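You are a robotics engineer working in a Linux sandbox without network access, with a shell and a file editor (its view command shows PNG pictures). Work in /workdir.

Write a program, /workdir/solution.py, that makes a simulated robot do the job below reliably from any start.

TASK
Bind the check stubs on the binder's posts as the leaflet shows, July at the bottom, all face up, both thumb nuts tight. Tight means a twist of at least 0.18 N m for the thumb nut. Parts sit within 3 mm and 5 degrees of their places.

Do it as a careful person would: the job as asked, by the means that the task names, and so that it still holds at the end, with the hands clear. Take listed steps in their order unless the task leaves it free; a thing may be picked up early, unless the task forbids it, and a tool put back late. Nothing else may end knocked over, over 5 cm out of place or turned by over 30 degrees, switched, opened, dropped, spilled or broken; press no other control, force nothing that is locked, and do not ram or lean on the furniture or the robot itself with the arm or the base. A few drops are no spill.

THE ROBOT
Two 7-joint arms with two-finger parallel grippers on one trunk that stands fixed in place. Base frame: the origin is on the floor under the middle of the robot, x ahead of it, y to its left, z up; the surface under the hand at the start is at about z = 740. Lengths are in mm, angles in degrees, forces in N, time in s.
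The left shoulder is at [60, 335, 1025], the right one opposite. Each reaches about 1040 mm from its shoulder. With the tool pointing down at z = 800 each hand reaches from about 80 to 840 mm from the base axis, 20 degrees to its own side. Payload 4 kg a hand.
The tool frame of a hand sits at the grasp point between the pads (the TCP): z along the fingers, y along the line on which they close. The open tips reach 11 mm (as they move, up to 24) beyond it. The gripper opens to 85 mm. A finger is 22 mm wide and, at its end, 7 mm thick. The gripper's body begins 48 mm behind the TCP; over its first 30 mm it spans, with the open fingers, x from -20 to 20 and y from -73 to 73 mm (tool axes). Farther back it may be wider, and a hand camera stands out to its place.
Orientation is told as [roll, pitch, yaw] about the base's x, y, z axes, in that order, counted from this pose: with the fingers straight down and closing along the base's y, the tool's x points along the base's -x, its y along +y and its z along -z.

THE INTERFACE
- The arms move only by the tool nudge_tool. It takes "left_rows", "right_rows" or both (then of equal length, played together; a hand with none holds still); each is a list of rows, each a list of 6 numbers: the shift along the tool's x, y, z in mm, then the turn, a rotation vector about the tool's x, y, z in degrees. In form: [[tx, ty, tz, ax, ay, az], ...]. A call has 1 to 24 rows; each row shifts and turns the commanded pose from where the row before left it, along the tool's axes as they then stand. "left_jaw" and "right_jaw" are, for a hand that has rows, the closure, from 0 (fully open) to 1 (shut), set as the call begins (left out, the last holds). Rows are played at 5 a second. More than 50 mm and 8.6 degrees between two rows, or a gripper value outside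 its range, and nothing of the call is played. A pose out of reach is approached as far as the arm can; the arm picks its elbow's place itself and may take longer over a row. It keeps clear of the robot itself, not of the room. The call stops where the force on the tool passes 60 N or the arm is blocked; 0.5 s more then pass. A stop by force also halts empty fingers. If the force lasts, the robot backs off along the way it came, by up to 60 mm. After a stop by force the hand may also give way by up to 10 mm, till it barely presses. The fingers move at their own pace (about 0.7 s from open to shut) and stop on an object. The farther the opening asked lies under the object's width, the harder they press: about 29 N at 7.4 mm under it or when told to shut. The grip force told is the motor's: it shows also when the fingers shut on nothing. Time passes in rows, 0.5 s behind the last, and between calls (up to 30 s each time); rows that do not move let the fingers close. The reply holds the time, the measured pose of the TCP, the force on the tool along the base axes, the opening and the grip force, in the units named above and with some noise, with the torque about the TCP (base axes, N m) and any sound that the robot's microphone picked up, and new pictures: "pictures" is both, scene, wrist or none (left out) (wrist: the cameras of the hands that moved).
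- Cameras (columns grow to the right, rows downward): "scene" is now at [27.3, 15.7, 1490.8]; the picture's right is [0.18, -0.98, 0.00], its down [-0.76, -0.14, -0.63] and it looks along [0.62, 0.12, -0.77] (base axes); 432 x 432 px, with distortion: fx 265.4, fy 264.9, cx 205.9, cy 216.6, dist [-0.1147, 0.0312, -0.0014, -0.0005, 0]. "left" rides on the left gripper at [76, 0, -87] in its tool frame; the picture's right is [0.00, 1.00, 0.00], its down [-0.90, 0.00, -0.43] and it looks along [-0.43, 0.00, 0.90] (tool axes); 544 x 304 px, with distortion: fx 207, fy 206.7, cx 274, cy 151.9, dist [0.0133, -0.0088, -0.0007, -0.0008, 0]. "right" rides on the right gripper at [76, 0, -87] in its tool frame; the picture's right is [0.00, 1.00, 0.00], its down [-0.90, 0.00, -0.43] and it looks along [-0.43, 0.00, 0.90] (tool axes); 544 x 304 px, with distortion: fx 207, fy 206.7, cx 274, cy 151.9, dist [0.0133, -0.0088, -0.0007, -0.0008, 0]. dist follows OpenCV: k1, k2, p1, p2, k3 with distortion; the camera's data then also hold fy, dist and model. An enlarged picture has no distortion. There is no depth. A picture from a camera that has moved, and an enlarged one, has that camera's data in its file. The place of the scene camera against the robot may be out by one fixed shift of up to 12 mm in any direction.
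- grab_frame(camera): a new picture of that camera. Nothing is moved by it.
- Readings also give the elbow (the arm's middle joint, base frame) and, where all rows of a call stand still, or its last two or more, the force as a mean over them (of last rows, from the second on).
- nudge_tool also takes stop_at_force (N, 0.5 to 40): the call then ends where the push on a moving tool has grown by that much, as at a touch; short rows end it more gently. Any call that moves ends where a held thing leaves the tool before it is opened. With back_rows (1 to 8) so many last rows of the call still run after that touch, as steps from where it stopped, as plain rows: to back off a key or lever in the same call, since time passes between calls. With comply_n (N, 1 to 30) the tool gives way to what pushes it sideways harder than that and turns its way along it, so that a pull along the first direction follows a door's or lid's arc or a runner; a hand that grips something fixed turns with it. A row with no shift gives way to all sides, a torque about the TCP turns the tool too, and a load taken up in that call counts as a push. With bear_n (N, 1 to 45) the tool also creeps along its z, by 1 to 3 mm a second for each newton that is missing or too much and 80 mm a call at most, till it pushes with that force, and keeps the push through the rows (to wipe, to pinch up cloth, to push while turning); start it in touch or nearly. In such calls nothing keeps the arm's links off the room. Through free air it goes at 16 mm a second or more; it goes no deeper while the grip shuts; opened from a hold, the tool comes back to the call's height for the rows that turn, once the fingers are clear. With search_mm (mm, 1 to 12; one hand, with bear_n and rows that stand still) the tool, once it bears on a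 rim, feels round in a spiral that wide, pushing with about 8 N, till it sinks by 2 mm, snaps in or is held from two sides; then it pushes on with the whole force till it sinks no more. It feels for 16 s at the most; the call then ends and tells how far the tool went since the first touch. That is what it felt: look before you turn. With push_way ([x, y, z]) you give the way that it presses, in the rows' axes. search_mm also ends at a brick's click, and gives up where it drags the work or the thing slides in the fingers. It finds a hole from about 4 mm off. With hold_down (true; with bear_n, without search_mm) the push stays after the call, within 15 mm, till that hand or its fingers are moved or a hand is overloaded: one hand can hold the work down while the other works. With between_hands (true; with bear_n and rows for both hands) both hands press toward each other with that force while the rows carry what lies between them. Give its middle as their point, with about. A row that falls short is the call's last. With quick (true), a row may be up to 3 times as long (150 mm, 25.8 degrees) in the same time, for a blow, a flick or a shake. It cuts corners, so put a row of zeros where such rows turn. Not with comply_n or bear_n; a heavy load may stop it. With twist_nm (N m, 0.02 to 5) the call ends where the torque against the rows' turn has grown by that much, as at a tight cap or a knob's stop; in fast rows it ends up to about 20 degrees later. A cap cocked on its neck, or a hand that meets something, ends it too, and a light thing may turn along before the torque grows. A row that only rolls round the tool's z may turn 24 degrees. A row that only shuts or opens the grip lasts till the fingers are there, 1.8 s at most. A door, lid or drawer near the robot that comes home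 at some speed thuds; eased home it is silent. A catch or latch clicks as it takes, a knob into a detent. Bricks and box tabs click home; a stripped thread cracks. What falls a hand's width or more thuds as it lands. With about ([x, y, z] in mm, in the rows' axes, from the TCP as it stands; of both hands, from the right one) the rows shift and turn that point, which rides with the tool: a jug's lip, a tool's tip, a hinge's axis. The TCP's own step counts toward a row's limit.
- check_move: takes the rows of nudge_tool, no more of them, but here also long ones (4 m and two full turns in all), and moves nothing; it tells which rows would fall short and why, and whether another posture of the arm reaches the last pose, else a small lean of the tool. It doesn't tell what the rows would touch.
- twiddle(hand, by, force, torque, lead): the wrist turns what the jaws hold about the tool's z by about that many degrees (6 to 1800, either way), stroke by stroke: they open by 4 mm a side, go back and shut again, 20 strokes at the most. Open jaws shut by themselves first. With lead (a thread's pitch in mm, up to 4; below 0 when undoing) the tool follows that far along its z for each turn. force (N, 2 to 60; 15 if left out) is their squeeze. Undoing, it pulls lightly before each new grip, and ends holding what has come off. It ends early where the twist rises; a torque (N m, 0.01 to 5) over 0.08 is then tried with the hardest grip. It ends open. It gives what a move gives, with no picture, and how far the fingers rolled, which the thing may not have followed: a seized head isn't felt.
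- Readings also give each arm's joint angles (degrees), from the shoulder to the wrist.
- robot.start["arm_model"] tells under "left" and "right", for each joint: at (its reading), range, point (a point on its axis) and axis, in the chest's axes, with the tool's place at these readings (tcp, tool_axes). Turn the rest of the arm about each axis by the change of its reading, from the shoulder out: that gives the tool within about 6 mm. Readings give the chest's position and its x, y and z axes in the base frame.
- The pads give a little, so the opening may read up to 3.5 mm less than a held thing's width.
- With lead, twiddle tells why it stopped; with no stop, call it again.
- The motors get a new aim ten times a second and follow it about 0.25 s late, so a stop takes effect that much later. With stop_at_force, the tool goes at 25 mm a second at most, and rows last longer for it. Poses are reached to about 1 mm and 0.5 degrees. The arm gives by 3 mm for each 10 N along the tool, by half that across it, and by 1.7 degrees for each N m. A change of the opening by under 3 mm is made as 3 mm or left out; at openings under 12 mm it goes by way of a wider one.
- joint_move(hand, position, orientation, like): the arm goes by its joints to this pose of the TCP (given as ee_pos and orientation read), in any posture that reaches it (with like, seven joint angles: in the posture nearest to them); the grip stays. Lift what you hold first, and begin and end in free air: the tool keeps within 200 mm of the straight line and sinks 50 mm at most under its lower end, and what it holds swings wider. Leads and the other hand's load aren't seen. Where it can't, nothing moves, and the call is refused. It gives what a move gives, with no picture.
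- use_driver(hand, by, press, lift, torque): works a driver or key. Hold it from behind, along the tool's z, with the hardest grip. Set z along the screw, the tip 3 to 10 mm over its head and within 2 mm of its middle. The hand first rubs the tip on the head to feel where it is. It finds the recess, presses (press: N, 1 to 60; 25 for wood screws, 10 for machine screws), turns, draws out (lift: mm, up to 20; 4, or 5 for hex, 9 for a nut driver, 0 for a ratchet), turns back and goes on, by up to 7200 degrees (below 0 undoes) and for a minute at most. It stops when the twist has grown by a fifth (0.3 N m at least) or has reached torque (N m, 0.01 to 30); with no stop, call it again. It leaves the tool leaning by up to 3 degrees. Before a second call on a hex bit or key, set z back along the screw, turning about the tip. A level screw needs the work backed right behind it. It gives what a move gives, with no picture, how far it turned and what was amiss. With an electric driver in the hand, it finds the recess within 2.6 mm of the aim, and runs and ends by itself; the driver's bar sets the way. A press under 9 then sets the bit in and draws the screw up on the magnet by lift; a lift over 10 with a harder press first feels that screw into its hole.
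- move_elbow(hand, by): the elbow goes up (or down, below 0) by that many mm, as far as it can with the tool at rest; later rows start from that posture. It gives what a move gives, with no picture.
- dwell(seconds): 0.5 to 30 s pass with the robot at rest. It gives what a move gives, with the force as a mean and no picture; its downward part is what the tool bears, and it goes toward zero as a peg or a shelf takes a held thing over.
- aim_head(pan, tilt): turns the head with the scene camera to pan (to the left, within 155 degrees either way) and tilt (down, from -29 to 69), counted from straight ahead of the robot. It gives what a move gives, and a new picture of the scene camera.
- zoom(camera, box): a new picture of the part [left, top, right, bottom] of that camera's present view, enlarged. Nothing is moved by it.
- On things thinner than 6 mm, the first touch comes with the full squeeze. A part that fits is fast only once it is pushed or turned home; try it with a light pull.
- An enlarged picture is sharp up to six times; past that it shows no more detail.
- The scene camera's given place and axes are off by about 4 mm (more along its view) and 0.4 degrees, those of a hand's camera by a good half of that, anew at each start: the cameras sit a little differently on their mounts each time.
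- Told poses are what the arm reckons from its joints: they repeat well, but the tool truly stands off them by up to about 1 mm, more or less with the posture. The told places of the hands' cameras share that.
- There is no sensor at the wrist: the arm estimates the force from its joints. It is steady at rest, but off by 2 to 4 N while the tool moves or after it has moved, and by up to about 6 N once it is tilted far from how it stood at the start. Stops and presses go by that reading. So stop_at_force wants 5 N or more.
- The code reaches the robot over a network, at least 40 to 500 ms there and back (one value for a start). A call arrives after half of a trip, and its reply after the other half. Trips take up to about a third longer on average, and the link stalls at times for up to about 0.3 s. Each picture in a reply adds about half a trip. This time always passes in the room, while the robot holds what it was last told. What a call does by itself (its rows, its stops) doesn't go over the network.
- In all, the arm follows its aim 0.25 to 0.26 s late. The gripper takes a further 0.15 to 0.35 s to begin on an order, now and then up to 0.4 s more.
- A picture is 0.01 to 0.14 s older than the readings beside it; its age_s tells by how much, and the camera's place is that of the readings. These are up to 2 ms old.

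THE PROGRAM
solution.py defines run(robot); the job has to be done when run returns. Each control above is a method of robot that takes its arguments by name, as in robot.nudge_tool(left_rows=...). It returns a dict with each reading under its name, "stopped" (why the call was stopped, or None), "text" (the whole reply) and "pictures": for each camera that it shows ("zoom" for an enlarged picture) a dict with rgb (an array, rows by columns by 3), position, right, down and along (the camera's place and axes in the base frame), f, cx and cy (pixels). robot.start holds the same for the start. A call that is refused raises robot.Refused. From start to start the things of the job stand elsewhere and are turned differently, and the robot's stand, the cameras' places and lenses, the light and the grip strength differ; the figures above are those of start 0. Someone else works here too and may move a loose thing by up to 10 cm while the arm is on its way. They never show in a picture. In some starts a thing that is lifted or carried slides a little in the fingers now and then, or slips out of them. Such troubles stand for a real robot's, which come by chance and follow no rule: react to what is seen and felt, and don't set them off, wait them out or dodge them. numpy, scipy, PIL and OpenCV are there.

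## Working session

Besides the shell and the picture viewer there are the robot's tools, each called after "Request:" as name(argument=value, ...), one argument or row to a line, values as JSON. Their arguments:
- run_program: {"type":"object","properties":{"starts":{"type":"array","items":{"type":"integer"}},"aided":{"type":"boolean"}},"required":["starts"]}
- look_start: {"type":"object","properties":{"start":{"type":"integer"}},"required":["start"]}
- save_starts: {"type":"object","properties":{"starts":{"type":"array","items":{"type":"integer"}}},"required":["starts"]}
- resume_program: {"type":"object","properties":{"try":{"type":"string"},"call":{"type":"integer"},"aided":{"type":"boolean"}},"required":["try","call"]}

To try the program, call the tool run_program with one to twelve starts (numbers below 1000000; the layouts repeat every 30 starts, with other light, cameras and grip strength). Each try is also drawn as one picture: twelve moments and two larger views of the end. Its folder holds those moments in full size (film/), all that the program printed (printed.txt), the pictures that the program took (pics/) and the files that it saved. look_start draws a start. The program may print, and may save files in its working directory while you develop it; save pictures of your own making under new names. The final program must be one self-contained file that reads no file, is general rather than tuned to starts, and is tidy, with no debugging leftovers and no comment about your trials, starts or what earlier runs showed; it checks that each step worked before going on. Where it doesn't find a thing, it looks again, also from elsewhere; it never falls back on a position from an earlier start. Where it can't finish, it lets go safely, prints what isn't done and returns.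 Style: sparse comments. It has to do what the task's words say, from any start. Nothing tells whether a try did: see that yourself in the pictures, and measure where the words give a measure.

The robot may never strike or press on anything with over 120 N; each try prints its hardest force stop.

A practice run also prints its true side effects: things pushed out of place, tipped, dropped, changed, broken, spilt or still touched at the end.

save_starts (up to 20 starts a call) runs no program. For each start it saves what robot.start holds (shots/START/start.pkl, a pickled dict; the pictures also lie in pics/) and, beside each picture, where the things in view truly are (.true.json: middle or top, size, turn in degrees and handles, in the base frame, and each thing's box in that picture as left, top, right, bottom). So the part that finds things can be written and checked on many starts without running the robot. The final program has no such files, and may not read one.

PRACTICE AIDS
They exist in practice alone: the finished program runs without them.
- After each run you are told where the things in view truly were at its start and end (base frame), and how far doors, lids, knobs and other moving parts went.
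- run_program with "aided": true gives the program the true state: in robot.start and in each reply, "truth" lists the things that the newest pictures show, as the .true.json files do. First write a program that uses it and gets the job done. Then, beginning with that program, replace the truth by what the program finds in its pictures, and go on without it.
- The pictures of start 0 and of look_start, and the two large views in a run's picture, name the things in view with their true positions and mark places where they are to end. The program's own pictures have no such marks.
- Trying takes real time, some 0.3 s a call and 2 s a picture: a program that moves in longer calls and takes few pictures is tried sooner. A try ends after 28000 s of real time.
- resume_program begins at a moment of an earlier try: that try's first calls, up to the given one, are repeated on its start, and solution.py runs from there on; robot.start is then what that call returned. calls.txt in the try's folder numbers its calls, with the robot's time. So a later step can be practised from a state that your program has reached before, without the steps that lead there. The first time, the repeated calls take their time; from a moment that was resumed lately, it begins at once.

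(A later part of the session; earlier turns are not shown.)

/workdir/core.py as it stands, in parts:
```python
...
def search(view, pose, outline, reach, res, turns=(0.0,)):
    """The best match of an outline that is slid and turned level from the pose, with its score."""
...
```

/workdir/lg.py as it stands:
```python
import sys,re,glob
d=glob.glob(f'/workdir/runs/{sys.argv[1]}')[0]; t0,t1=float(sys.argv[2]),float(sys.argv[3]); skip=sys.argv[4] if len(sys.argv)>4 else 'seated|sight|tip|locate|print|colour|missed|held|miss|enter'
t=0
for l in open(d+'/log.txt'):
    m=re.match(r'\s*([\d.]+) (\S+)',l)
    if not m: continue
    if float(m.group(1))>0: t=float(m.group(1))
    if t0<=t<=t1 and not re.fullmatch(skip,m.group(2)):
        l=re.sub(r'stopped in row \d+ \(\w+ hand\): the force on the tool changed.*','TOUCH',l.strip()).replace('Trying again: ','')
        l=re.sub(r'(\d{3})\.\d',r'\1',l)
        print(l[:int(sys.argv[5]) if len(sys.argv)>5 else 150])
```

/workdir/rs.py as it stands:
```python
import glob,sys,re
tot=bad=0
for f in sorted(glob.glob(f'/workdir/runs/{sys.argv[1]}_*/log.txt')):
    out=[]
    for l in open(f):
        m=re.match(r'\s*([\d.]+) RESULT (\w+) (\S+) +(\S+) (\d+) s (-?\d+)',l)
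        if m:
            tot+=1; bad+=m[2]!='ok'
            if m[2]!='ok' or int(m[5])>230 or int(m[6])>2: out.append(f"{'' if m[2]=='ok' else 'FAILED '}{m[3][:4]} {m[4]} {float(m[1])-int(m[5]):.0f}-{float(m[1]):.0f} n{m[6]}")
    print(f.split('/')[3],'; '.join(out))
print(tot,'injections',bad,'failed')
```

Request:
run_program(
  starts=[2,3,5,8,9,13,17,23,27,28],
  aided=true,
)

```text
start 2: the program ran to its end; ended at 2684 s after 1475 calls; force stops 0; side effects: stub sep was dropped, not set down; stub aug was dropped, not set down; stub oct was dropped, not set down; stub jul was dropped, not set down; stub dec was dropped, not set down; picture: runs/035_start2/film.png
truly, at the start (base frame, mm): binder back middle [518.0, 96.0, 790.0], turned -145.0 degrees; july stub bundle middle [493.0, -247.0, 757.0], turned -89.0 degrees; august stub bundle middle [378.0, 447.0, 757.0], turned -92.0 degrees; september stub bundle middle [403.0, -92.0, 757.0], turned -93.0 degrees; third quarter divider middle [463.0, 284.0, 753.0], turned -89.0 degrees; october stub bundle middle [470.0, 443.0, 757.0], turned -91.0 degrees; november stub bundle middle [401.0, -246.0, 757.0], turned -92.0 degrees; december stub bundle middle [372.0, 293.0, 757.0], turned -95.0 degrees; fourth quarter divider middle [495.0, -99.0, 753.0], turned -89.0 degrees; binder cover middle [562.0, 440.0, 754.0], turned -92.0 degrees; post washer middle [564.0, 367.0, 747.0], turned -88.0 degrees; post washer middle [598.0, 326.0, 747.0], turned -63.0 degrees; thumb nut middle [571.0, -110.0, 751.0], turned 71.0 degrees; thumb nut middle [560.0, -274.0, 751.0], turned -88.0 degrees; left stub tray middle [466.0, 364.0, 746.0], turned -92.0 degrees; right stub tray middle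 [494.0, -173.0, 746.0], turned -91.0 degrees
truly, at the end (base frame, mm): binder back middle [518.0, 96.0, 790.0], turned -145.0 degrees; july stub bundle middle [518.0, 96.0, 753.0], turned -145.0 degrees; august stub bundle middle [519.0, 96.0, 764.0], turned -145.0 degrees; september stub bundle middle [519.0, 96.0, 775.0], turned -145.0 degrees; third quarter divider middle [514.0, 92.0, 782.0], turned -145.0 degrees; october stub bundle middle [519.0, 97.0, 788.0], turned -145.0 degrees; november stub bundle middle [518.0, 96.0, 799.0], turned -145.0 degrees; december stub bundle middle [519.0, 96.0, 810.0], turned -145.0 degrees; fourth quarter divider middle [514.0, 92.0, 817.0], turned -145.0 degrees; binder cover middle [518.0, 96.0, 820.0], turned -145.0 degrees; post washer middle [560.0, 106.0, 825.0], turned -110.0 degrees; post washer middle [494.0, 60.0, 825.0], turned 141.0 degrees; thumb nut middle [560.0, 106.0, 840.0], turned 86.0 degrees; thumb nut middle [495.0, 60.0, 840.0], turned -62.0 degrees; left stub tray middle [466.0, 364.0, 746.0], turned -92.0 degrees; right stub tray middle [494.0, -174.0, 746.0], turned -91.0 degrees

start 3: the program did not end by itself; ended at 1355 s after 799 calls; force stops 0; side effects: stub oct was dropped, not set down; stub jul was dropped, not set down; stub sep was dropped, not set down; picture: runs/035_start3/film.png
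truly, at the start (base frame, mm): binder back middle [550.0, 42.0, 790.0], turned -162.0 degrees; july stub bundle middle [565.0, -318.0, 757.0], turned -94.0 degrees; august stub bundle middle [486.0, 392.0, 757.0], turned -89.0 degrees; september stub bundle middle [489.0, -155.0, 757.0], turned -98.0 degrees; third quarter divider middle [580.0, 234.0, 753.0], turned -86.0 degrees; october stub bundle middle [578.0, 394.0, 757.0], turned -88.0 degrees; november stub bundle middle [474.0, -309.0, 757.0], turned -97.0 degrees; december stub bundle middle [488.0, 238.0, 757.0], turned -92.0 degrees; fourth quarter divider middle [580.0, -171.0, 753.0], turned -94.0 degrees; binder cover middle [670.0, 395.0, 754.0], turned -89.0 degrees; post washer middle [713.0, 388.0, 747.0], turned -172.0 degrees; post washer middle [666.0, 182.0, 747.0], turned 2.0 degrees; thumb nut middle [679.0, -170.0, 751.0], turned -78.0 degrees; thumb nut middle [636.0, -372.0, 751.0], turned -121.0 degrees; right stub tray middle [573.0, -244.0, 746.0], turned -96.0 degrees; left stub tray middle [579.0, 314.0, 746.0], turned -89.0 degrees
truly, at the end (base frame, mm): binder back middle [550.0, 42.0, 790.0], turned -162.0 degrees; july stub bundle middle [549.0, 42.0, 753.0], turned -162.0 degrees; august stub bundle middle [549.0, 42.0, 764.0], turned -162.0 degrees; september stub bundle middle [550.0, 42.0, 775.0], turned -162.0 degrees; third quarter divider middle [543.0, 40.0, 782.0], turned -162.0 degrees; october stub bundle middle [504.0, 80.0, 762.0], turned -162.0 degrees; november stub bundle middle [474.0, -309.0, 757.0], turned -97.0 degrees; december stub bundle middle [488.0, 239.0, 757.0], turned -93.0 degrees; fourth quarter divider middle [569.0, -170.0, 753.0],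 turned -107.0 degrees; binder cover middle [670.0, 395.0, 754.0], turned -89.0 degrees; thumb nut middle [679.0, -170.0, 751.0], turned -78.0 degrees; thumb nut middle [636.0, -372.0, 751.0], turned -121.0 degrees; right stub tray middle [573.0, -244.0, 746.0], turned -96.0 degrees; left stub tray middle [579.0, 314.0, 746.0], turned -89.0 degrees

start 5: the program did not end by itself; ended at 1414 s after 774 calls; force stops 1, the hardest at 60 N; side effects: none; picture: runs/035_start5/film.png
truly, at the start (base frame, mm): binder back middle [523.0, 31.0, 790.0], turned -21.0 degrees; july stub bundle middle [464.0, -334.0, 757.0], turned -89.0 degrees; august stub bundle middle [378.0, 350.0, 757.0], turned -90.0 degrees; september stub bundle middle [376.0, -178.0, 757.0], turned -93.0 degrees; third quarter divider middle [470.0, 190.0, 753.0], turned -87.0 degrees; october stub bundle middle [470.0, 350.0, 757.0], turned -89.0 degrees; november stub bundle middle [372.0, -332.0, 757.0], turned -92.0 degrees; december stub bundle middle [378.0, 196.0, 757.0], turned -93.0 degrees; fourth quarter divider middle [468.0, -186.0, 753.0], turned -89.0 degrees; binder cover middle [562.0, 350.0, 754.0], turned -90.0 degrees; post washer middle [546.0, 196.0, 747.0], turned 90.0 degrees; post washer middle [653.0, 250.0, 743.0], turned 40.0 degrees; thumb nut middle [579.0, -175.0, 751.0], turned -57.0 degrees; thumb nut middle [578.0, -359.0, 751.0], turned -125.0 degrees; right stub tray middle [466.0, -260.0, 746.0], turned -91.0 degrees; left stub tray middle [470.0, 270.0, 746.0], turned -90.0 degrees
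truly, at the end (base frame, mm): binder back middle [523.0, 30.0, 790.0], turned -21.0 degrees; july stub bundle middle [523.0, 30.0, 753.0], turned -21.0 degrees; august stub bundle middle [524.0, 31.0, 764.0], turned -21.0 degrees; september stub bundle middle [524.0, 30.0, 775.0], turned -20.0 degrees; third quarter divider middle [530.0, 28.0, 782.0], turned -20.0 degrees; october stub bundle middle [498.0, 90.0, 767.0], turned 8.0 degrees; november stub bundle middle [373.0, -335.0, 757.0], turned -92.0 degrees; december stub bundle middle [379.0, 196.0, 757.0], turned -92.0 degrees; fourth quarter divider middle [467.0, -188.0, 753.0], turned -89.0 degrees; binder cover middle [562.0, 350.0, 754.0], turned -90.0 degrees; post washer middle [546.0, 196.0, 747.0], turned 90.0 degrees; post washer middle [653.0, 250.0, 743.0], turned 40.0 degrees; thumb nut middle [578.0, -177.0, 751.0], turned -56.0 degrees; thumb nut middle [579.0, -361.0, 751.0], turned -125.0 degrees; binder leaflet middle [764.0, -43.0, 873.0], turned -89.0 degrees; left stub tray middle [470.0, 270.0, 746.0], turned -90.0 degrees

start 8: the program ran to its end; ended at 2516 s after 1615 calls; force stops 0; side effects: stub jul was dropped, not set down; stub dec was dropped, not set down; stub oct was dropped, not set down; stub aug was dropped, not set down; stub sep was dropped, not set down; stub nov was dropped, not set down; picture: runs/035_start8/film.png
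truly, at the start (base frame, mm): binder back middle [522.0, -64.0, 790.0], turned -81.0 degrees; july stub bundle middle [498.0, -409.0, 757.0], turned -90.0 degrees; august stub bundle middle [418.0, 286.0, 757.0], turned -92.0 degrees; september stub bundle middle [411.0, -252.0, 757.0], turned -94.0 degrees; third quarter divider middle [504.0, 122.0, 753.0], turned -89.0 degrees; october stub bundle middle [510.0, 282.0, 757.0], turned -91.0 degrees; november stub bundle middle [406.0, -406.0, 757.0], turned -93.0 degrees; december stub bundle middle [412.0, 132.0, 757.0], turned -95.0 degrees; fourth quarter divider middle [503.0, -261.0, 753.0], turned -90.0 degrees; binder cover middle [602.0, 279.0, 754.0], turned -92.0 degrees; post washer middle [741.0, 210.0, 743.0], turned 85.0 degrees; post washer middle [699.0, 228.0, 743.0], turned -65.0 degrees; thumb nut middle [601.0, -214.0, 751.0], turned -36.0 degrees; thumb nut middle [555.0, -416.0, 751.0], turned 88.0 degrees; right stub tray middle [500.0, -335.0, 746.0], turned -92.0 degrees; left stub tray middle [507.0, 202.0, 746.0], turned -92.0 degrees
truly, at the end (base frame, mm): binder back middle [522.0, -64.0, 790.0], turned -81.0 degrees; july stub bundle middle [523.0, -64.0, 753.0], turned -81.0 degrees; august stub bundle middle [522.0, -63.0, 764.0], turned -81.0 degrees; september stub bundle middle [523.0, -64.0, 775.0], turned -81.0 degrees; third quarter divider middle [523.0, -70.0, 782.0], turned -81.0 degrees; october stub bundle middle [522.0, -63.0, 788.0], turned -81.0 degrees; november stub bundle middle [522.0, -64.0, 799.0], turned -81.0 degrees; december stub bundle middle [522.0, -64.0, 810.0], turned -81.0 degrees; fourth quarter divider middle [540.0, -266.0, 745.0], turned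 -93.0 degrees; binder cover middle [602.0, 279.0, 754.0], turned -92.0 degrees; post washer middle [741.0, 210.0, 743.0], turned 85.0 degrees; thumb nut middle [601.0, -214.0, 751.0], turned -36.0 degrees; thumb nut middle [555.0, -417.0, 751.0], turned 88.0 degrees; right stub tray middle [500.0, -335.0, 746.0], turned -92.0 degrees; left stub tray middle [507.0, 202.0, 746.0], turned -92.0 degrees
GAVE UP fourth quarter divider too many tries

start 9: the program crashed; ended at 3119 s after 1554 calls; force stops 0; side effects: stub jul was dropped, not set down; stub sep was dropped, not set down; stub dec was dropped, not set down; picture: runs/035_start9/film.png
truly, at the start (base frame, mm): binder back middle [479.0, 57.0, 790.0], turned 141.0 degrees; july stub bundle middle [460.0, -324.0, 757.0], turned -94.0 degrees; august stub bundle middle [369.0, 407.0, 757.0], turned -93.0 degrees; september stub bundle middle [384.0, -162.0, 757.0], turned -98.0 degrees; third quarter divider middle [454.0, 243.0, 753.0], turned -90.0 degrees; october stub bundle middle [461.0, 403.0, 757.0], turned -92.0 degrees; november stub bundle middle [368.0, -315.0, 757.0], turned -97.0 degrees; december stub bundle middle [362.0, 253.0, 757.0], turned -96.0 degrees; fourth quarter divider middle [475.0, -177.0, 753.0], turned -94.0 degrees; binder cover middle [553.0, 399.0, 754.0], turned -93.0 degrees; post washer middle [763.0, 290.0, 743.0], turned -108.0 degrees; post washer middle [644.0, 231.0, 743.0], turned 102.0 degrees; thumb nut middle [592.0, -162.0, 751.0], turned 20.0 degrees; thumb nut middle [561.0, -245.0, 751.0], turned -73.0 degrees; left stub tray middle [458.0, 323.0, 746.0], turned -93.0 degrees; right stub tray middle [467.0, -251.0, 746.0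], turned -96.0 degrees
truly, at the end (base frame, mm): binder back middle [480.0, 58.0, 790.0], turned 140.0 degrees; july stub bundle middle [480.0, 58.0, 753.0], turned 140.0 degrees; august stub bundle middle [479.0, 58.0, 764.0], turned 139.0 degrees; september stub bundle middle [480.0, 57.0, 775.0], turned 140.0 degrees; third quarter divider middle [338.0, 45.0, 741.0], turned 135.0 degrees; october stub bundle middle [479.0, 58.0, 786.0], turned 140.0 degrees; november stub bundle middle [479.0, 59.0, 797.0], turned 140.0 degrees; december stub bundle middle [479.0, 58.0, 808.0], turned 140.0 degrees; fourth quarter divider middle [475.0, 61.0, 815.0], turned 140.0 degrees; binder cover middle [479.0, 57.0, 823.0], turned 141.0 degrees; post washer middle [644.0, 231.0, 743.0], turned 102.0 degrees; thumb nut middle [592.0, -159.0, 751.0], turned 20.0 degrees; thumb nut middle [562.0, -243.0, 751.0], turned -73.0 degrees; left stub tray middle [458.0, 323.0, 746.0], turned -93.0 degrees; binder leaflet middle [800.0, 8.0, 873.0], turned -97.0 degrees; right stub tray middle [468.0, -248.0, 746.0], turned -96.0 degrees
Traceback (most recent call last):
  File "solution.py", line 8, in run
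    core.run(robot)
    ~~~~~~~~^^^^^^^
  File "/workdir/core.py", line 1777, in run
    job.run()
    ~~~~~~~^^
  File "/workdir/core.py", line 1750, in run
    self.mount(sheet)
    ~~~~~~~~~~^^^^^^^
  File "/workdir/inject.py", line 22, in my_mount
    mount(self,part,post); report(self,part,'ok')
    ~~~~~^^^^^^^^^^^^^^^^
  File "/workdir/core.py", line 1634, in mount
    self.try_mounting(part, post)
    ~~~~~~~~~~~~~~~~~^^^^^^^^^^^^
  File "/workdir/core.py", line 1620, in try_mounting
    hand, firm = self.fetch(part)
                 ~~~~~~~~~~^^^^^^
  File "/workdir/core.py", line 1381, in fetch
    pose, tool = self.inspect(hand, part, guess) or (None, None)
                 ~~~~~~~~~~~~^^^^^^^^^^^^^^^^^^^
  File "/workdir/core.py", line 1292, in inspect
    pose = locate([far, near], part, rough, 10)
  File "/workdir/core.py", line 754, in locate
    rough = [search(view, way, part.edges(view, way), reach, 1.6 * part.res, turns) for way in poses]
             ~~~~~~^^^^^^^^^^^^^^^^^^^^^^^^^^^^^^^^^^^^^^^^^^^^^^^^^^^^^^^^^^^^^^^^
  File "/workdir/core.py", line 223, in search
    scores = match_map(view, frame, apply(tilt, outline), reach, res, turns)
  File "/workdir/core.py", line 209, in match_map
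    image, seen = view.patch(frame, (steps + half - 0.5) * res, res)
                  ~~~~~~~~~~^^^^^^^^^^^^^^^^^^^^^^^^^^^^^^^^^^^^^^^^
  File "/workdir/core.py", line 141, in patch
    x, y = np.meshgrid(np.arange(-nx, nx + 1) * res, np.arange(-ny, ny + 1) * res)
           ~~~~~~~~~~~^^^^^^^^^^^^^^^^^^^^^^^^^^^^^^^^^^^^^^^^^^^^^^^^^^^^^^^^^^^^
numpy._core._exceptions._ArrayMemoryError: Unable to allocate 14.2 GiB for an array with shape (43661, 43661) and data type float64

start 13: the program ran to its end; ended at 2025 s after 1285 calls; force stops 0; side effects: stub sep was dropped, not set down; stub aug was dropped, not set down; stub jul was dropped, not set down; picture: runs/035_start13/film.png
truly, at the start (base frame, mm): binder back middle [449.0, -85.0, 790.0], turned -78.0 degrees; july stub bundle middle [471.0, -451.0, 757.0], turned -86.0 degrees; august stub bundle middle [378.0, 250.0, 757.0], turned -90.0 degrees; september stub bundle middle [373.0, -300.0, 757.0], turned -90.0 degrees; third quarter divider middle [470.0, 90.0, 753.0], turned -87.0 degrees; october stub bundle middle [470.0, 250.0, 757.0], turned -89.0 degrees; november stub bundle middle [379.0, -454.0, 757.0], turned -89.0 degrees; december stub bundle middle [378.0, 96.0, 757.0], turned -93.0 degrees; fourth quarter divider middle [466.0, -303.0, 753.0], turned -86.0 degrees; binder cover middle [562.0, 250.0, 754.0], turned -90.0 degrees; post washer middle [605.0, 204.0, 747.0], turned 59.0 degrees; post washer middle [631.0, 115.0, 743.0], turned 55.0 degrees; thumb nut middle [592.0, -345.0, 751.0], turned -140.0 degrees; thumb nut middle [540.0, -485.0, 751.0], turned -75.0 degrees; right stub tray middle [468.0, -377.0, 746.0], turned -88.0 degrees; left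 stub tray middle [470.0, 170.0, 746.0], turned -90.0 degrees
truly, at the end (base frame, mm): binder back middle [449.0, -85.0, 790.0], turned -78.0 degrees; july stub bundle middle [449.0, -84.0, 753.0], turned -78.0 degrees; august stub bundle middle [450.0, -84.0, 764.0], turned -78.0 degrees; september stub bundle middle [450.0, -85.0, 775.0], turned -78.0 degrees; third quarter divider middle [410.0, -62.0, 765.0], turned -78.0 degrees; october stub bundle middle [470.0, 250.0, 757.0], turned -89.0 degrees; november stub bundle middle [379.0, -454.0, 757.0], turned -89.0 degrees; december stub bundle middle [380.0, 97.0, 757.0], turned -94.0 degrees; fourth quarter divider middle [465.0, -303.0, 753.0], turned -86.0 degrees; binder cover middle [562.0, 250.0, 754.0], turned -90.0 degrees; post washer middle [605.0, 204.0, 747.0], turned 59.0 degrees; post washer middle [631.0, 115.0, 743.0], turned 55.0 degrees; thumb nut middle [592.0, -345.0, 751.0], turned -140.0 degrees; thumb nut middle [540.0, -485.0, 751.0], turned -75.0 degrees; left stub tray middle [470.0, 170.0, 746.0], turned -90.0 degrees; right stub tray middle [468.0, -377.0, 746.0], turned -88.0 degrees
GAVE UP third quarter divider too many tries

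start 17: the program ran to its end; ended at 1953 s after 1075 calls; force stops 0; side effects: stub sep was dropped, not set down; stub jul was dropped, not set down; picture: runs/035_start17/film.png
truly, at the start (base frame, mm): binder back middle [502.0, 54.0, 790.0], turned 46.0 degrees; july stub bundle middle [500.0, -296.0, 757.0], turned -93.0 degrees; august stub bundle middle [428.0, 400.0, 757.0], turned -90.0 degrees; september stub bundle middle [422.0, -134.0, 757.0], turned -97.0 degrees; third quarter divider middle [520.0, 240.0, 753.0], turned -87.0 degrees; october stub bundle middle [520.0, 400.0, 757.0], turned -89.0 degrees; november stub bundle middle [408.0, -287.0, 757.0], turned -96.0 degrees; december stub bundle middle [428.0, 246.0, 757.0], turned -93.0 degrees; fourth quarter divider middle [513.0, -148.0, 753.0], turned -93.0 degrees; binder cover middle [612.0, 400.0, 754.0], turned -90.0 degrees; post washer middle [636.0, 237.0, 747.0], turned 31.0 degrees; post washer middle [691.0, 265.0, 743.0], turned 55.0 degrees; thumb nut middle [644.0, -140.0, 751.0], turned 44.0 degrees; thumb nut middle [580.0, -206.0, 751.0], turned 21.0 degrees; right stub tray middle [506.0, -222.0, 746.0], turned -95.0 degrees; left stub tray middle [520.0, 320.0, 746.0], turned -90.0 degrees
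truly, at the end (base frame, mm): binder back middle [502.0, 54.0, 790.0], turned 46.0 degrees; july stub bundle middle [502.0, 53.0, 753.0], turned 46.0 degrees; august stub bundle middle [502.0, 53.0, 764.0], turned 46.0 degrees; september stub bundle middle [502.0, 54.0, 775.0], turned 46.0 degrees; third quarter divider middle [664.0, 107.0, 741.0], turned 49.0 degrees; october stub bundle middle [520.0, 400.0, 757.0], turned -89.0 degrees; november stub bundle middle [408.0, -287.0, 757.0], turned -96.0 degrees; december stub bundle middle [428.0, 246.0, 757.0], turned -93.0 degrees; fourth quarter divider middle [511.0, -155.0, 753.0], turned -97.0 degrees; binder cover middle [612.0, 400.0, 754.0], turned -90.0 degrees; post washer middle [636.0, 237.0, 747.0], turned 31.0 degrees; thumb nut middle [644.0, -140.0, 751.0], turned 44.0 degrees; thumb nut middle [580.0, -206.0, 751.0], turned 21.0 degrees; left stub tray middle [520.0, 320.0, 746.0], turned -90.0 degrees; right stub tray middle [506.0, -222.0, 746.0], turned -95.0 degrees
GAVE UP third quarter divider too many tries

start 23: the program did not end by itself; ended at 881 s after 550 calls; force stops 0; side effects: stub jul was dropped, not set down; stub sep was dropped, not set down; stub aug was dropped, not set down; picture: runs/035_start23/film.png
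truly, at the start (base frame, mm): binder back middle [528.0, -51.0, 790.0], turned -3.0 degrees; july stub bundle middle [520.0, -394.0, 757.0], turned -88.0 degrees; august stub bundle middle [415.0, 285.0, 757.0], turned -90.0 degrees; september stub bundle middle [428.0, -240.0, 757.0], turned -92.0 degrees; third quarter divider middle [507.0, 126.0, 753.0], turned -87.0 degrees; october stub bundle middle [507.0, 286.0, 757.0], turned -89.0 degrees; november stub bundle middle [428.0, -394.0, 757.0], turned -91.0 degrees; december stub bundle middle [415.0, 131.0, 757.0], turned -93.0 degrees; fourth quarter divider middle [520.0, -246.0, 753.0], turned -88.0 degrees; binder cover middle [599.0, 286.0, 754.0], turned -90.0 degrees; post washer middle [741.0, 255.0, 743.0], turned -26.0 degrees; post washer middle [635.0, 117.0, 747.0], turned -18.0 degrees; thumb nut middle [731.0, -295.0, 747.0], turned 161.0 degrees; thumb nut middle [603.0, -314.0, 751.0], turned -166.0 degrees; right stub tray middle [520.0, -320.0, 746.0], turned -90.0 degrees; left stub tray middle [507.0, 206.0, 746.0], turned -90.0 degrees
truly, at the end (base frame, mm): binder back middle [528.0, -51.0, 790.0], turned -3.0 degrees; july stub bundle middle [528.0, -52.0, 753.0], turned -3.0 degrees; september stub bundle middle [529.0, -51.0, 775.0], turned -3.0 degrees; third quarter divider middle [487.0, -69.0, 782.0], turned -33.0 degrees; october stub bundle middle [507.0, 286.0, 757.0], turned -89.0 degrees; november stub bundle middle [428.0, -394.0, 757.0], turned -91.0 degrees; december stub bundle middle [415.0, 131.0, 757.0], turned -93.0 degrees; fourth quarter divider middle [520.0, -246.0, 753.0], turned -88.0 degrees; binder cover middle [599.0, 286.0, 754.0], turned -90.0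 degrees; post washer middle [635.0, 117.0, 747.0], turned -18.0 degrees; thumb nut middle [603.0, -314.0, 751.0], turned -166.0 degrees; right stub tray middle [520.0, -320.0, 746.0], turned -90.0 degrees; left stub tray middle [507.0, 206.0, 746.0], turned -90.0 degrees

start 27: the program ran to its end; ended at 1835 s after 858 calls; force stops 0; side effects: stub jul was dropped, not set down; stub sep was dropped, not set down; picture: runs/035_start27/film.png
truly, at the start (base frame, mm): binder back middle [493.0, 54.0, 790.0], turned 147.0 degrees; july stub bundle middle [477.0, -295.0, 757.0], turned -82.0 degrees; august stub bundle middle [381.0, 385.0, 757.0], turned -87.0 degrees; september stub bundle middle [369.0, -152.0, 757.0], turned -86.0 degrees; third quarter divider middle [481.0, 229.0, 753.0], turned -84.0 degrees; october stub bundle middle [473.0, 389.0, 757.0], turned -86.0 degrees; november stub bundle middle [386.0, -305.0, 757.0], turned -85.0 degrees; december stub bundle middle [388.0, 231.0, 757.0], turned -90.0 degrees; fourth quarter divider middle [461.0, -148.0, 753.0], turned -82.0 degrees; binder cover middle [565.0, 393.0, 754.0], turned -87.0 degrees; post washer middle [600.0, 310.0, 747.0], turned 174.0 degrees; post washer middle [615.0, 259.0, 747.0], turned 165.0 degrees; thumb nut middle [559.0, -167.0, 751.0], turned -73.0 degrees; thumb nut middle [579.0, -230.0, 751.0], turned 123.0 degrees; right stub tray middle [469.0, -221.0, 746.0], turned -84.0 degrees; binder leaflet middle [784.0, 99.0, 873.0], turned -96.0 degrees
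truly, at the end (base frame, mm): binder back middle [493.0, 54.0, 790.0], turned 147.0 degrees; july stub bundle middle [493.0, 53.0, 753.0], turned 147.0 degrees; august stub bundle middle [493.0, 53.0, 764.0], turned 148.0 degrees; september stub bundle middle [493.0, 55.0, 775.0], turned 147.0 degrees; third quarter divider middle [349.0, 16.0, 741.0], turned -172.0 degrees; october stub bundle middle [473.0, 389.0, 757.0], turned -86.0 degrees; november stub bundle middle [386.0, -305.0, 757.0], turned -85.0 degrees; december stub bundle middle [389.0, 231.0, 757.0], turned -91.0 degrees; fourth quarter divider middle [461.0, -148.0, 753.0], turned -82.0 degrees; binder cover middle [565.0, 393.0, 754.0], turned -87.0 degrees; thumb nut middle [559.0, -167.0, 751.0], turned -73.0 degrees; thumb nut middle [579.0, -230.0, 751.0], turned 123.0 degrees; left stub tray middle [477.0, 309.0, 746.0], turned -87.0 degrees; right stub tray middle [469.0, -222.0, 746.0], turned -84.0 degrees
GAVE UP third quarter divider too many tries

start 28: the program crashed; ended at 1973 s after 1011 calls; force stops 0; side effects: stub oct was dropped, not set down; stub nov was dropped, not set down; stub jul was dropped, not set down; picture: runs/035_start28/film.png
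truly, at the start (base frame, mm): binder back middle [487.0, 10.0, 790.0], turned 76.0 degrees; july stub bundle middle [470.0, -365.0, 757.0], turned -85.0 degrees; august stub bundle middle [378.0, 350.0, 757.0], turned -90.0 degrees; september stub bundle middle [370.0, -216.0, 757.0], turned -89.0 degrees; third quarter divider middle [470.0, 190.0, 753.0], turned -87.0 degrees; october stub bundle middle [470.0, 350.0, 757.0], turned -89.0 degrees; november stub bundle middle [378.0, -370.0, 757.0], turned -88.0 degrees; december stub bundle middle [378.0, 196.0, 757.0], turned -93.0 degrees; fourth quarter divider middle [463.0, -217.0, 753.0], turned -85.0 degrees; binder cover middle [562.0, 350.0, 754.0], turned -90.0 degrees; post washer middle [606.0, 340.0, 747.0], turned -114.0 degrees; post washer middle [640.0, 247.0, 743.0], turned -92.0 degrees; thumb nut middle [549.0, -159.0, 751.0], turned 162.0 degrees; thumb nut middle [535.0, -304.0, 751.0], turned -130.0 degrees; left stub tray middle [470.0, 270.0, 746.0], turned -90.0 degrees; right stub tray middle [466.0, -291.0, 746.0], turned -87.0 degrees
truly, at the end (base frame, mm): binder back middle [487.0, 10.0, 790.0], turned 76.0 degrees; july stub bundle middle [487.0, 10.0, 753.0], turned 76.0 degrees; august stub bundle middle [488.0, 10.0, 764.0], turned 76.0 degrees; september stub bundle middle [488.0, 10.0, 775.0], turned 76.0 degrees; third quarter divider middle [589.0, 52.0, 747.0], turned 69.0 degrees; october stub bundle middle [488.0, 10.0, 786.0], turned 75.0 degrees; november stub bundle middle [487.0, 10.0, 797.0], turned 75.0 degrees; december stub bundle middle [489.0, 23.0, 829.0], turned 76.0 degrees; fourth quarter divider middle [459.0, -223.0, 753.0], turned -88.0 degrees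; binder cover middle [562.0, 350.0, 754.0], turned -90.0 degrees; post washer middle [606.0, 340.0, 747.0], turned -114.0 degrees; post washer middle [640.0, 247.0, 743.0], turned -92.0 degrees; thumb nut middle [549.0, -159.0, 751.0], turned 162.0 degrees; thumb nut middle [535.0, -304.0, 751.0], turned -130.0 degrees; left stub tray middle [470.0, 270.0, 746.0], turned -90.0 degrees; binder leaflet middle [770.0, 81.0, 873.0], turned -89.0 degrees
Traceback (most recent call last):
  File "solution.py", line 8, in run
    core.run(robot)
    ~~~~~~~~^^^^^^^
  File "/workdir/core.py", line 1777, in run
    job.run()
    ~~~~~~~^^
  File "/workdir/core.py", line 1750, in run
    self.mount(sheet)
    ~~~~~~~~~~^^^^^^^
  File "/workdir/inject.py", line 22, in my_mount
    mount(self,part,post); report(self,part,'ok')
    ~~~~~^^^^^^^^^^^^^^^^
  File "/workdir/core.py", line 1634, in mount
    self.try_mounting(part, post)
    ~~~~~~~~~~~~~~~~~^^^^^^^^^^^^
  File "/workdir/core.py", line 1620, in try_mounting
    hand, firm = self.fetch(part)
                 ~~~~~~~~~~^^^^^^
  File "/workdir/core.py", line 1381, in fetch
    pose, tool = self.inspect(hand, part, guess) or (None, None)
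                 ~~~~~~~~~~~~^^^^^^^^^^^^^^^^^^^
  File "/workdir/core.py", line 1292, in inspect
    pose = locate([far, near], part, rough, 10)
  File "/workdir/core.py", line 754, in locate
    rough = [search(view, way, part.edges(view, way), reach, 1.6 * part.res, turns) for way in poses]
             ~~~~~~^^^^^^^^^^^^^^^^^^^^^^^^^^^^^^^^^^^^^^^^^^^^^^^^^^^^^^^^^^^^^^^^
  File "/workdir/core.py", line 223, in search
    scores = match_map(view, frame, apply(tilt, outline), reach, res, turns)
  File "/workdir/core.py", line 209, in match_map
    image, seen = view.patch(frame, (steps + half - 0.5) * res, res)
                  ~~~~~~~~~~^^^^^^^^^^^^^^^^^^^^^^^^^^^^^^^^^^^^^^^^
  File "/workdir/core.py", line 141, in patch
    x, y = np.meshgrid(np.arange(-nx, nx + 1) * res, np.arange(-ny, ny + 1) * res)
           ~~~~~~~~~~~^^^^^^^^^^^^^^^^^^^^^^^^^^^^^^^^^^^^^^^^^^^^^^^^^^^^^^^^^^^^
numpy._core._exceptions._ArrayMemoryError: Unable to allocate 146. GiB for an array with shape (140131, 140131) and data type float64
```

```bash
cd /workdir; python rs.py 035; for s in 3 5 23; do echo "== $s"; tail -2 runs/035_start$s/log.txt | cut -c1-150; tail -2 runs/035_start$s/printed.txt | cut -c1-200; done; echo; python lg.py 035_start27 0 9999 | grep -A44 -m1 "INJECT third" | cut -c1-130
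```

```text
035_start13 FAILED thir late 516-2023 n25
035_start17 FAILED thir way 684-1946 n25
035_start2 
035_start23 Augu late 384-645 n6
035_start27 FAILED thir near 775-1829 n25
035_start28 
035_start3 Sept near 349-603 n4; thir late 805-1138 n6
035_start5 
035_start8 Augu late 188-630 n7; Nove late 1387-1665 n1; FAILED four none 1857-2512 n25
035_start9 Sept near 735-1062 n6; four late 2201-2492 n4
80 injections 4 failed
== 3
1346.6 far October stubs [374.0 -49.3 841.9 120.3 82.0] v195
1346.6 colour [164.5 127.5 79.1] 0.38 0.38 
== 5
   0.0 locate 0.98 [562.5 156.0 825.2 89.5 1.30] 1.00 
   0.0 locate 0.98 [562.5 156.0 825.2 89.5 1.30] 1.00 
== 23
   0.0 locate 0.54 [300.4 -292.1 878.4 -139.8 2.68] 1.00 
   0.0 locate 1.18 [371.9 -240.2 862.3 90.0 58.7] 0.52 

774 INJECT third quarter divider near
786 PRINT injected
786 TROUBLE   TRUE [422 -4.00 741 159 180]
804 far third quarter divider - v100
819 far third quarter divider - v101
830 survey [0 0 1 4 2 1 1 2 1] v102
849 far third quarter divider - v103
865 far third quarter divider [427 -5.27 742 -20.5 1.78] v104
869 near [427 -5.47 741 -20.3 1.89] v105
875 down 5.37 [0.80 -1.40 2.40] TOUCH
875 PRINT the way to the third quarter divider is blocked
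875 TROUBLE   TRUE [422 -4.00 741 159 180]
900 far third quarter divider [428 -5.77 742 -20.5 1.03] v109
903 near [428 -5.84 742 -20.5 1.39] v110
909 down 3.63 [1.00 0.40 2.20] TOUCH
914 shut 54.0 18.9 [1.30 2.60 1.10]
920 PRINT the third quarter divider slipped out
920 TROUBLE   TRUE [409 -48.0 748 -168 12]
945 far third quarter divider - v114
961 far third quarter divider - v115
972 survey [0 0 1 4 2 1 1 2 1] v116
991 far third quarter divider - v117
1006 far third quarter divider [414 -45.8 747 -168 12.1] v118
1010 near [414 -46.0 748 -168 13.4] v119
1015 down 7.66 [0.40 1.00 2.30] TOUCH
1015 PRINT the way to the third quarter divider is blocked
1015 TROUBLE   TRUE [409 -48.0 748 -168 12]
1040 far third quarter divider [414 -45.5 747 -167 15.8] v123
1043 near [414 -45.8 747 -167 16.9] v124
1049 down 8.75 [2.30 -0.90 0.70] TOUCH
1049 PRINT the way to the third quarter divider is blocked
1049 TROUBLE   TRUE [409 -48.0 748 -168 12]
1073 far third quarter divider [414 -45.6 747 -167 21.1] v128
1077 near [414 -45.9 748 -167 12.7] v129
1080 drag [414 -45.9 748 -167 12.7] [-14.7 -3.19 0.00] 0.21 [498 -27.4 764 102 0.00] 5.00 True v130
1098 slid -0.12 [478 -31.1 764 102 0.20] [3.90 1.10 0.30] -
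1098 PRINT there was no room to take the third quarter divider
1098 TROUBLE   TRUE [400 -47.0 747 -170 12]
1125 far third quarter divider [404 -45.5 746 -170 10.7] v134
1129 near [405 -45.3 747 -170 12.4] v135
1135 down 8.27 [1.20 -1.20 2.40] TOUCH
1135 PRINT the way to the third quarter divider is blocked
1135 TROUBLE   TRUE [399 -47.0 747 -170 12]
1159 far third quarter divider [405 -45.0 747 -169 13.6] v139
1162 near [405 -45.2 747 -169 15.3] v140Exception ignored on flushing sys.stdout:
BrokenPipeError: [Errno 32] Broken pipe
```

```bash
cd /workdir && cat > sh.py <<'E'
import sys,re,glob
d=f'/workdir/runs/{sys.argv[1]}'; t0,t1=float(sys.argv[2]),float(sys.argv[3]); t=0; out=[]
for l in open(d+'/log.txt'):
    m=re.match(r'\s*([\d.]+) (\S+) ?(.*)',l)
    if not m: continue
    if float(m[1])>0: t=float(m[1])
    if not t0<=t<=t1: continue
    k,r=m[2],m[3]; v=re.search(r' v0?(\d+)',l); v=v[1] if v else ''
    nums=lambda s:[float(x) for x in re.findall(r'-?\d+\.?\d*',s)]
    g=[nums(x) for x in re.findall(r'\[([^\[\]]*)\]',r)]
    P=lambda a:' '.join('%.0f'%x for x in a)
    if k=='far' and not g: out.append('f'+v+'-')
    elif k=='survey': out.append('S'+v)
    elif k=='near': out.append(f'n{v}['+(P(g[0]) if g else '')+']')
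    elif k=='down': out.append('down%.1f'%nums(r)[0])
    elif k=='shut': out.append('shut%.1f'%nums(r)[0])
    elif k=='drag': out.append(f"{'PUSH' if '5.00 ' in r.split(']')[-1] else 'RUB'}{v}[{P(g[1][:2])}]"+('' if 'True' in r else 'notclear'))
    elif k=='slid': out.append('short%.1f'%nums(r)[0]+('STOP' if 'stopped' in r else ''))
    elif k=='TROUBLE': out.append('T['+(P(g[0]) if g else '')+']\n%.0f'%t)
    elif k in('INJECT','RESULT'): out.append(k+' '+r.strip())
    elif k=='PRINT' and not re.search('blocked|no room|injected|no grip',r): out.append('"'+re.sub(r'Trying again: |the |third quarter |fourth quarter ','',r)[:40].strip()+'"')
    elif k in('handed','set','press','low','SHORT'): out.append(k)
print(' '.join(out))
E
python sh.py 035_start27 1150 1830; echo; python sh.py 035_start17 684 1950; echo;  python sh.py 035_start8 1857 2512
```

```text
n140[406 -45 748 -170 15] down8.3 T[399 -47 747 -170 12]
1169 n145[405 -45 747 -170 13] PUSH146[-39 -7] short-0.1 T[368 -44 741 -174 0]
1218 n151[374 -44 745 -174 3] down4.9 T[368 -44 741 -174 0]
1256 n156[374 -43 742 -174 3] down15.0 T[368 -44 741 -174 0]
1289 n161[374 -43 741 -174 4] RUB162[-19 16] short0.7 T[356 -34 741 -174 0]
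1336 n167[362 -33 741 -174 1] down10.1 T[356 -34 741 -174 0]
1370 n172[362 -32 741 -174 3] down8.3 T[356 -34 741 -174 0]
1404 n177[362 -33 741 -174 2] RUB178[20 35] short1.0 T[368 -11 741 -173 0]
1452 n183[374 -10 741 -173 1] down4.7 T[368 -11 741 -173 0]
1487 n188[374 -10 742 -173 3] down4.7 T[368 -11 741 -173 0]
1520 n193[374 -10 741 -173 4] PUSH194[-40 -5] short18.2STOP T[368 -11 741 -173 0]
1565 n199[374 -10 742 -173 3] down4.2 T[368 -11 741 -173 0]
1602 n204[374 -10 742 -173 4] down5.9 T[368 -11 741 -173 0]
1637 n209[374 -10 741 -173 3] RUB210[-31 26] short3.1 T[351 7 741 -172 0]
1685 n215[357 8 742 -172 0] down4.7 T[350 6 741 -172 0]
1714 n220[357 7 742 -172 1] down4.3 T[350 6 741 -172 0]
1737 n225[357 8 742 -172 1] PUSH226[-10 74] short-0.7STOP T[349 16 741 -172 0]
1778 n231[356 17 741 -172 2] down5.3 T[349 16 741 -172 0]
1805 n236[356 17 742 -172 0] down4.3 RESULT FAILED third  near 1054 s 25 troubles "Stopped: too many tries" "Not done: putting on divider" "Not done: putting on October stubs" "Not done: putting on November stubs" "Not done: putting on December stubs" "Not done: putting on divider" "Not done: putting on cover" "Not done: putting on washer" "Not done: putting on washer" "Not done: putting on thumb nut" "Not done: putting on thumb nut" "Not done: tightening a thumb nut" "Not done: tightening a thumb nut"

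T[524 -4 751 44 1]
693 n105[519 -10 750 44 1] RUB106[70 26] short3.1 T[532 -5 763 45 38]
743 n111[] S112 f113- n115[523 -7 751 45 1] RUB116[87 50] short88.6STOP T[527 -1 750 45 1]
815 f120- f121- f122- S123 f124- n126[522 -6 751 45 1] RUB127[40 0] short1.9 T[531 -1 751 48 10]
903 n132[527 -7 751 47 2] RUB133[98 17] short1.7 T[535 -1 750 49 1]
946 f139- S140 f141- n143[532 -6 751 49 2] RUB144[74 -13] short1.5 T[536 -1 750 49 1]
1042 n149[532 -6 751 48 2] RUB150[35 -20] short1.7 T[536 0 746 48 5]
1085 n155[532 -6 748 48 4] RUB156[94 34] short1.0 T[539 1 746 48 5]
1129 f160- f161- S162 f163- n165[535 -4 748 48 4] RUB166[100 0] short24.6STOP T[539 1 746 48 5]
1215 n171[] f172- S173 n175[535 -4 747 48 5] RUB176[55 0] short1.7 T[540 2 746 48 5]
1303 n181[536 -4 746 48 6] RUB182[87 50] short2.7 T[543 4 746 48 5]
1347 f186- S187 f188- n190[539 -2 747 48 4] RUB191[77 64] short1.3 T[544 5 746 48 5]
1418 f195- S196 n198[] f199- n201[540 -1 747 48 4] RUB202[48 28] short1.2 T[546 6 746 48 5]
1499 f206- S207 f208- f209- f211- n213[542 0 748 48 4] RUB214[98 -17] short0.9 T[546 6 741 47 0]
1604 S219 f220- n222[542 1 742 47 1] RUB223[98 17] short1.8 T[615 18 741 47 0]
1682 n228[610 15 742 47 0] down3.1 shut47.7 T[616 17 741 47 0]
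1710 n233[611 14 742 47 0] down2.8 shut50.7 T[616 17 741 48 0]
1730 n238[610 14 742 48 0] RUB239[58 48] short-1.4 T[655 48 741 47 0]
1761 n244[650 46 742 48 1] down3.1 shut50.7 T[655 48 741 48 0]
1782 n249[650 46 742 48 0] down2.9 shut50.0 T[656 48 741 48 0]
1802 n254[650 46 742 48 0] RUB255[0 55] short-1.4 T[656 84 741 48 0]
1833 n260[651 81 742 48 0] down2.7 shut50.7 T[656 84 741 48 0]
1854 n265[651 82 742 48 1] down2.4 shut50.0 T[656 84 741 49 0]
1875 n270[651 81 742 49 0] RUB271[14 38] short-1.2 T[664 106 741 49 0]
1905 n276[659 104 742 49 1] down2.4 shut50.7 T[664 107 741 49 0]
1926 n281[658 104 742 49 0] down2.8 shut50.3 RESULT FAILED third  way 1263 s 25 troubles "Stopped: too many tries" "Not done: putting on divider" "Not done: putting on October stubs" "Not done: putting on November stubs" "Not done: putting on December stubs" "Not done: putting on divider" "Not done: putting on cover" "Not done: putting on washer" "Not done: putting on washer" "Not done: putting on thumb nut" "Not done: putting on thumb nut" "Not done: tightening a thumb nut" "Not done: tightening a thumb nut"

n265[518 -257 751 -96 14] down5.7 T[516 -262 752 -95 13]
1876 n270[517 -255 754 -95 12] down2.8 shut50.8 T[517 -262 752 -95 15]
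1896 n275[518 -256 753 -96 11] PUSH276[25 -2] short1.1 T[539 -264 745 -93 0]
1924 n281[539 -258 746 -93 1] down3.4 shut50.5 T[539 -264 745 -93 0]
1944 n286[539 -258 747 -93 1] down2.9 shut50.8 T[539 -264 745 -93 0]
1964 n291[539 -258 745 -93 1] RUB292[20 -35] short0.6 T[539 -264 745 -93 0]
1993 n297[539 -258 747 -93 1] down3.0 shut50.5 T[539 -264 745 -93 0]
2015 n302[540 -258 746 -93 0] down3.6 shut50.5 T[540 -264 745 -93 0]
2037 n307[540 -258 746 -93 1] RUB308[-0 -75] short-0.9 T[540 -264 745 -93 0]
2068 f312- f314- S315 n317[541 -259 744 -93 1] down6.0 T[540 -264 745 -93 0]
2141 n322[540 -259 744 -93 1] down5.2 T[540 -264 745 -93 0]
2158 n327[540 -259 744 -93 0] RUB328[38 -65] short1.6 T[540 -265 745 -93 0]
2188 n333[540 -259 746 -93 1] down3.2 shut50.2 T[540 -265 745 -93 0]
2211 n338[540 -258 746 -93 0] down3.5 shut50.2 T[540 -265 745 -93 0]
2231 n343[540 -259 744 -93 1] RUB344[17 -98] short1.2 T[540 -265 745 -93 0]
2263 f348- n351[541 -259 746 -93 1] down4.3 T[540 -265 745 -93 0]
2312 n356[540 -260 744 -93 1] down5.5 T[540 -265 745 -93 0]
2328 n361[540 -259 746 -93 1] RUB362[55 0] short-0.9 T[540 -265 745 -93 0]
2358 n367[540 -259 747 -93 1] down3.3 shut50.5 T[539 -265 745 -93 0]
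2380 n372[540 -260 744 -93 1] down5.7 T[539 -265 745 -93 0]
2397 n377[540 -259 747 -93 1] RUB378[19 -52] short-1.4 T[540 -265 745 -93 0]
2427 n383[540 -260 746 -93 1] down11.4 T[540 -265 745 -93 0]
2444 n388[540 -260 746 -93 0] down11.5 T[540 -265 745 -93 0]
2460 n393[540 -260 744 -93 0] RUB394[42 -35] short1.2 T[540 -266 745 -93 0]
2491 n399[540 -260 747 -93 1] down3.4
```

```bash
cd /workdir && python lg.py 035_start17 1690 1810 | cut -c1-120; grep -h -B3 -A3 " shut " runs/03[0-3]*/log.txt | grep -A6 -E "near \[[0-9.-]+ [0-9.-]+ 74[0-7]" | grep -E "near|down|shut" | cut -c1-90 | head -5; cat > t36.py <<'E'
import glob,re
for f in sorted(glob.glob('runs/03[0-5]_*/log.txt')):
    name=z=None
    for l in open(f):
        m=re.match(r'\s*([\d.]+) far (\w+)',l)
        if m: name=m[2]
        m=re.match(r'\s*([\d.]+) near \[(\S+) (\S+) (\S+) (\S+) (\S+)\]',l)
        if m: z,tl=float(m[4]),float(m[6])
        m=re.match(r'\s*([\d.]+) down (\S+) \[(.*)\]',l)
        if m: down,fz=float(m[2]),m[3].split()[2]
        m=re.match(r'\s*([\d.]+) shut (\S+) (\S+) \[(.*)\]',l)
        if m and name in('third','fourth','cover') and z<749 and tl<4: print(f[5:16],m[1],name,z,'down',down,fz,'shut',m[2],m[3],m[4])
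E
python t36.py
```

```text
1698 far third quarter divider [610 14.8 742 47.3 0.95] v227
1701 near [610 14.8 741 47.4 0.49] v228
1706 down 3.07 [-0.70 1.10 0.30] TOUCH
1709 shut 47.7 1.00 [-2.90 1.90 4.00]
1709 PRINT no grip on the third quarter divider
1709 TROUBLE   TRUE [616 17.0 741 47.0 0]
1719 far third quarter divider [611 14.5 742 47.4 0.44] v232
1721 near [611 14.5 742 47.4 0.35] v233
1726 down 2.77 [0.80 1.50 1.00] TOUCH
1730 shut 50.7 0.70 [0.10 1.50 3.40]
1730 PRINT no grip on the third quarter divider
1730 TROUBLE   TRUE [616 17.0 741 48.0 0]
1738 far third quarter divider [610 14.4 742 48.0 0.63] v237
1741 near [610 14.3 741 48.0 0.27] v238
1744 drag [610 14.3 741 48.0 0.00] [57.5 48.2 0.00] 0.83 [608 11.8 766 144 0.00] 0.00 True v239
1760 slid -1.38 [664 58.2 764 144 0.50] [-1.40 -0.80 7.00] -
1760 PRINT there was no room to take the third quarter divider
1760 TROUBLE   TRUE [655 48.0 741 47.0 0]
1771 far third quarter divider [650 45.6 742 47.5 0.69] v243
1773 near [650 45.7 741 47.5 0.51] v244
1778 down 3.09 [0.90 2.40 2.80] TOUCH
1782 shut 50.7 0.20 [2.40 0.70 6.80]
1782 PRINT no grip on the third quarter divider
1782 TROUBLE   TRUE [655 48.0 741 48.0 0]
1791 far third quarter divider [650 46.0 742 47.9 0.48] v248
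1794 near [650 46.0 741 47.9 0.09] v249
1799 down 2.86 [0.70 0.80 1.10] TOUCH
1802 shut 50.0 0.40 [0.80 2.20 3.20]
1802 PRINT no grip on the third quarter divider
1802 TROUBLE   TRUE [656 48.0 741 48.0 0]
1832.2 near [513.2 28.3 743.4 -110.7 0.33] v234
1837.8 down 3.12 [-1.90 -1.80 1.80] stopped in row 9 (left hand): the force on the tool ch
1841.5 shut 56.1 17.8 [-0.40 -0.90 0.60] 
2009.0 near [732.7 295.6 745.9 -0.07 2.00] v256
2014.7 down 1.12 [-2.30 -0.20 1.30] stopped in row 9 (left hand): the force on the tool ch
030_start4/ 1191.8 third 741.9 down 2.07 5.90 shut 54.1 18.1 1.00 1.80 6.20
030_start4/ 1841.5 cover 743.4 down 3.12 1.80 shut 56.1 17.8 -0.40 -0.90 0.60
030_start8/ 961.2 cover 743.4 down 2.86 2.50 shut 56.1 18.6 -0.90 0.20 0.00
032_start20 619.3 cover 743.6 down 4.63 0.60 shut 56.1 18.3 3.50 -0.40 -1.60
033_start31 1726.6 cover 743.5 down 4.29 3.00 shut 56.0 18.0 -1.80 0.70 0.50
035_start17 631.9 third 741.8 down 2.91 2.60 shut 54.0 20.3 -0.20 3.40 2.90
035_start17 1709.8 third 741.9 down 3.07 0.30 shut 47.7 1.00 -2.90 1.90 4.00
035_start17 1730.0 third 742.1 down 2.77 1.00 shut 50.7 0.70 0.10 1.50 3.40
035_start17 1782.2 third 741.9 down 3.09 2.80 shut 50.7 0.20 2.40 0.70 6.80
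035_start17 1802.5 third 741.8 down 2.86 1.10 shut 50.0 0.40 0.80 2.20 3.20
035_start17 1853.9 third 741.9 down 2.69 1.00 shut 50.7 1.60 -1.50 1.30 5.40
035_start17 1874.8 third 741.9 down 2.42 6.20 shut 50.0 0.40 -1.40 0.90 1.20
035_start17 1925.8 third 742.2 down 2.39 1.00 shut 50.7 0.50 0.90 2.00 3.60
035_start17 1946.5 third 741.9 down 2.79 2.40 shut 50.3 0.80 -0.90 1.30 4.00
035_start2/ 1959.8 cover 742.7 down 5.38 2.50 shut 56.1 19.7 0.30 -0.10 0.40
035_start2/ 2077.3 cover 743.5 down 4.44 1.20 shut 56.1 19.7 -1.50 1.30 0.70
035_start27 914.0 third 742.6 down 3.63 2.20 shut 54.0 18.9 1.30 2.60 1.10
035_start8/ 1943.6 fourth 746.5 down 3.39 2.30 shut 50.5 0.90 -2.50 -1.30 5.40
035_start8/ 1964.1 fourth 746.9 down 2.88 1.80 shut 50.8 1.00 -0.80 -1.10 5.10
035_start8/ 2015.4 fourth 746.9 down 3.01 2.10 shut 50.5 0.10 -0.50 -1.20 1.60
035_start8/ 2036.6 fourth 746.2 down 3.63 3.60 shut 50.5 0.80 -0.70 -2.60 5.90
035_start8/ 2210.9 fourth 746.4 down 3.23 1.90 shut 50.2 1.30 -2.50 -1.60 6.50
035_start8/ 2231.0 fourth 746.5 down 3.46 2.70 shut 50.2 1.00 -2.80 -2.30 5.90
035_start8/ 2379.9 fourth 746.7 down 3.28 2.20 shut 50.5 0.80 -1.70 -1.40 4.70
035_start8/ 2512.4 fourth 746.7 down 3.38 2.00 shut 50.5 1.40 -0.70 0.50 5.20
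035_start9/ 2432.5 fourth 743.0 down 2.9 0.30 shut 54.0 21.4 0.80 -0.70 0.70
035_start9/ 2727.7 cover 743.1 down 4.91 2.60 shut 56.0 20.9 -0.50 2.00 0.60
```

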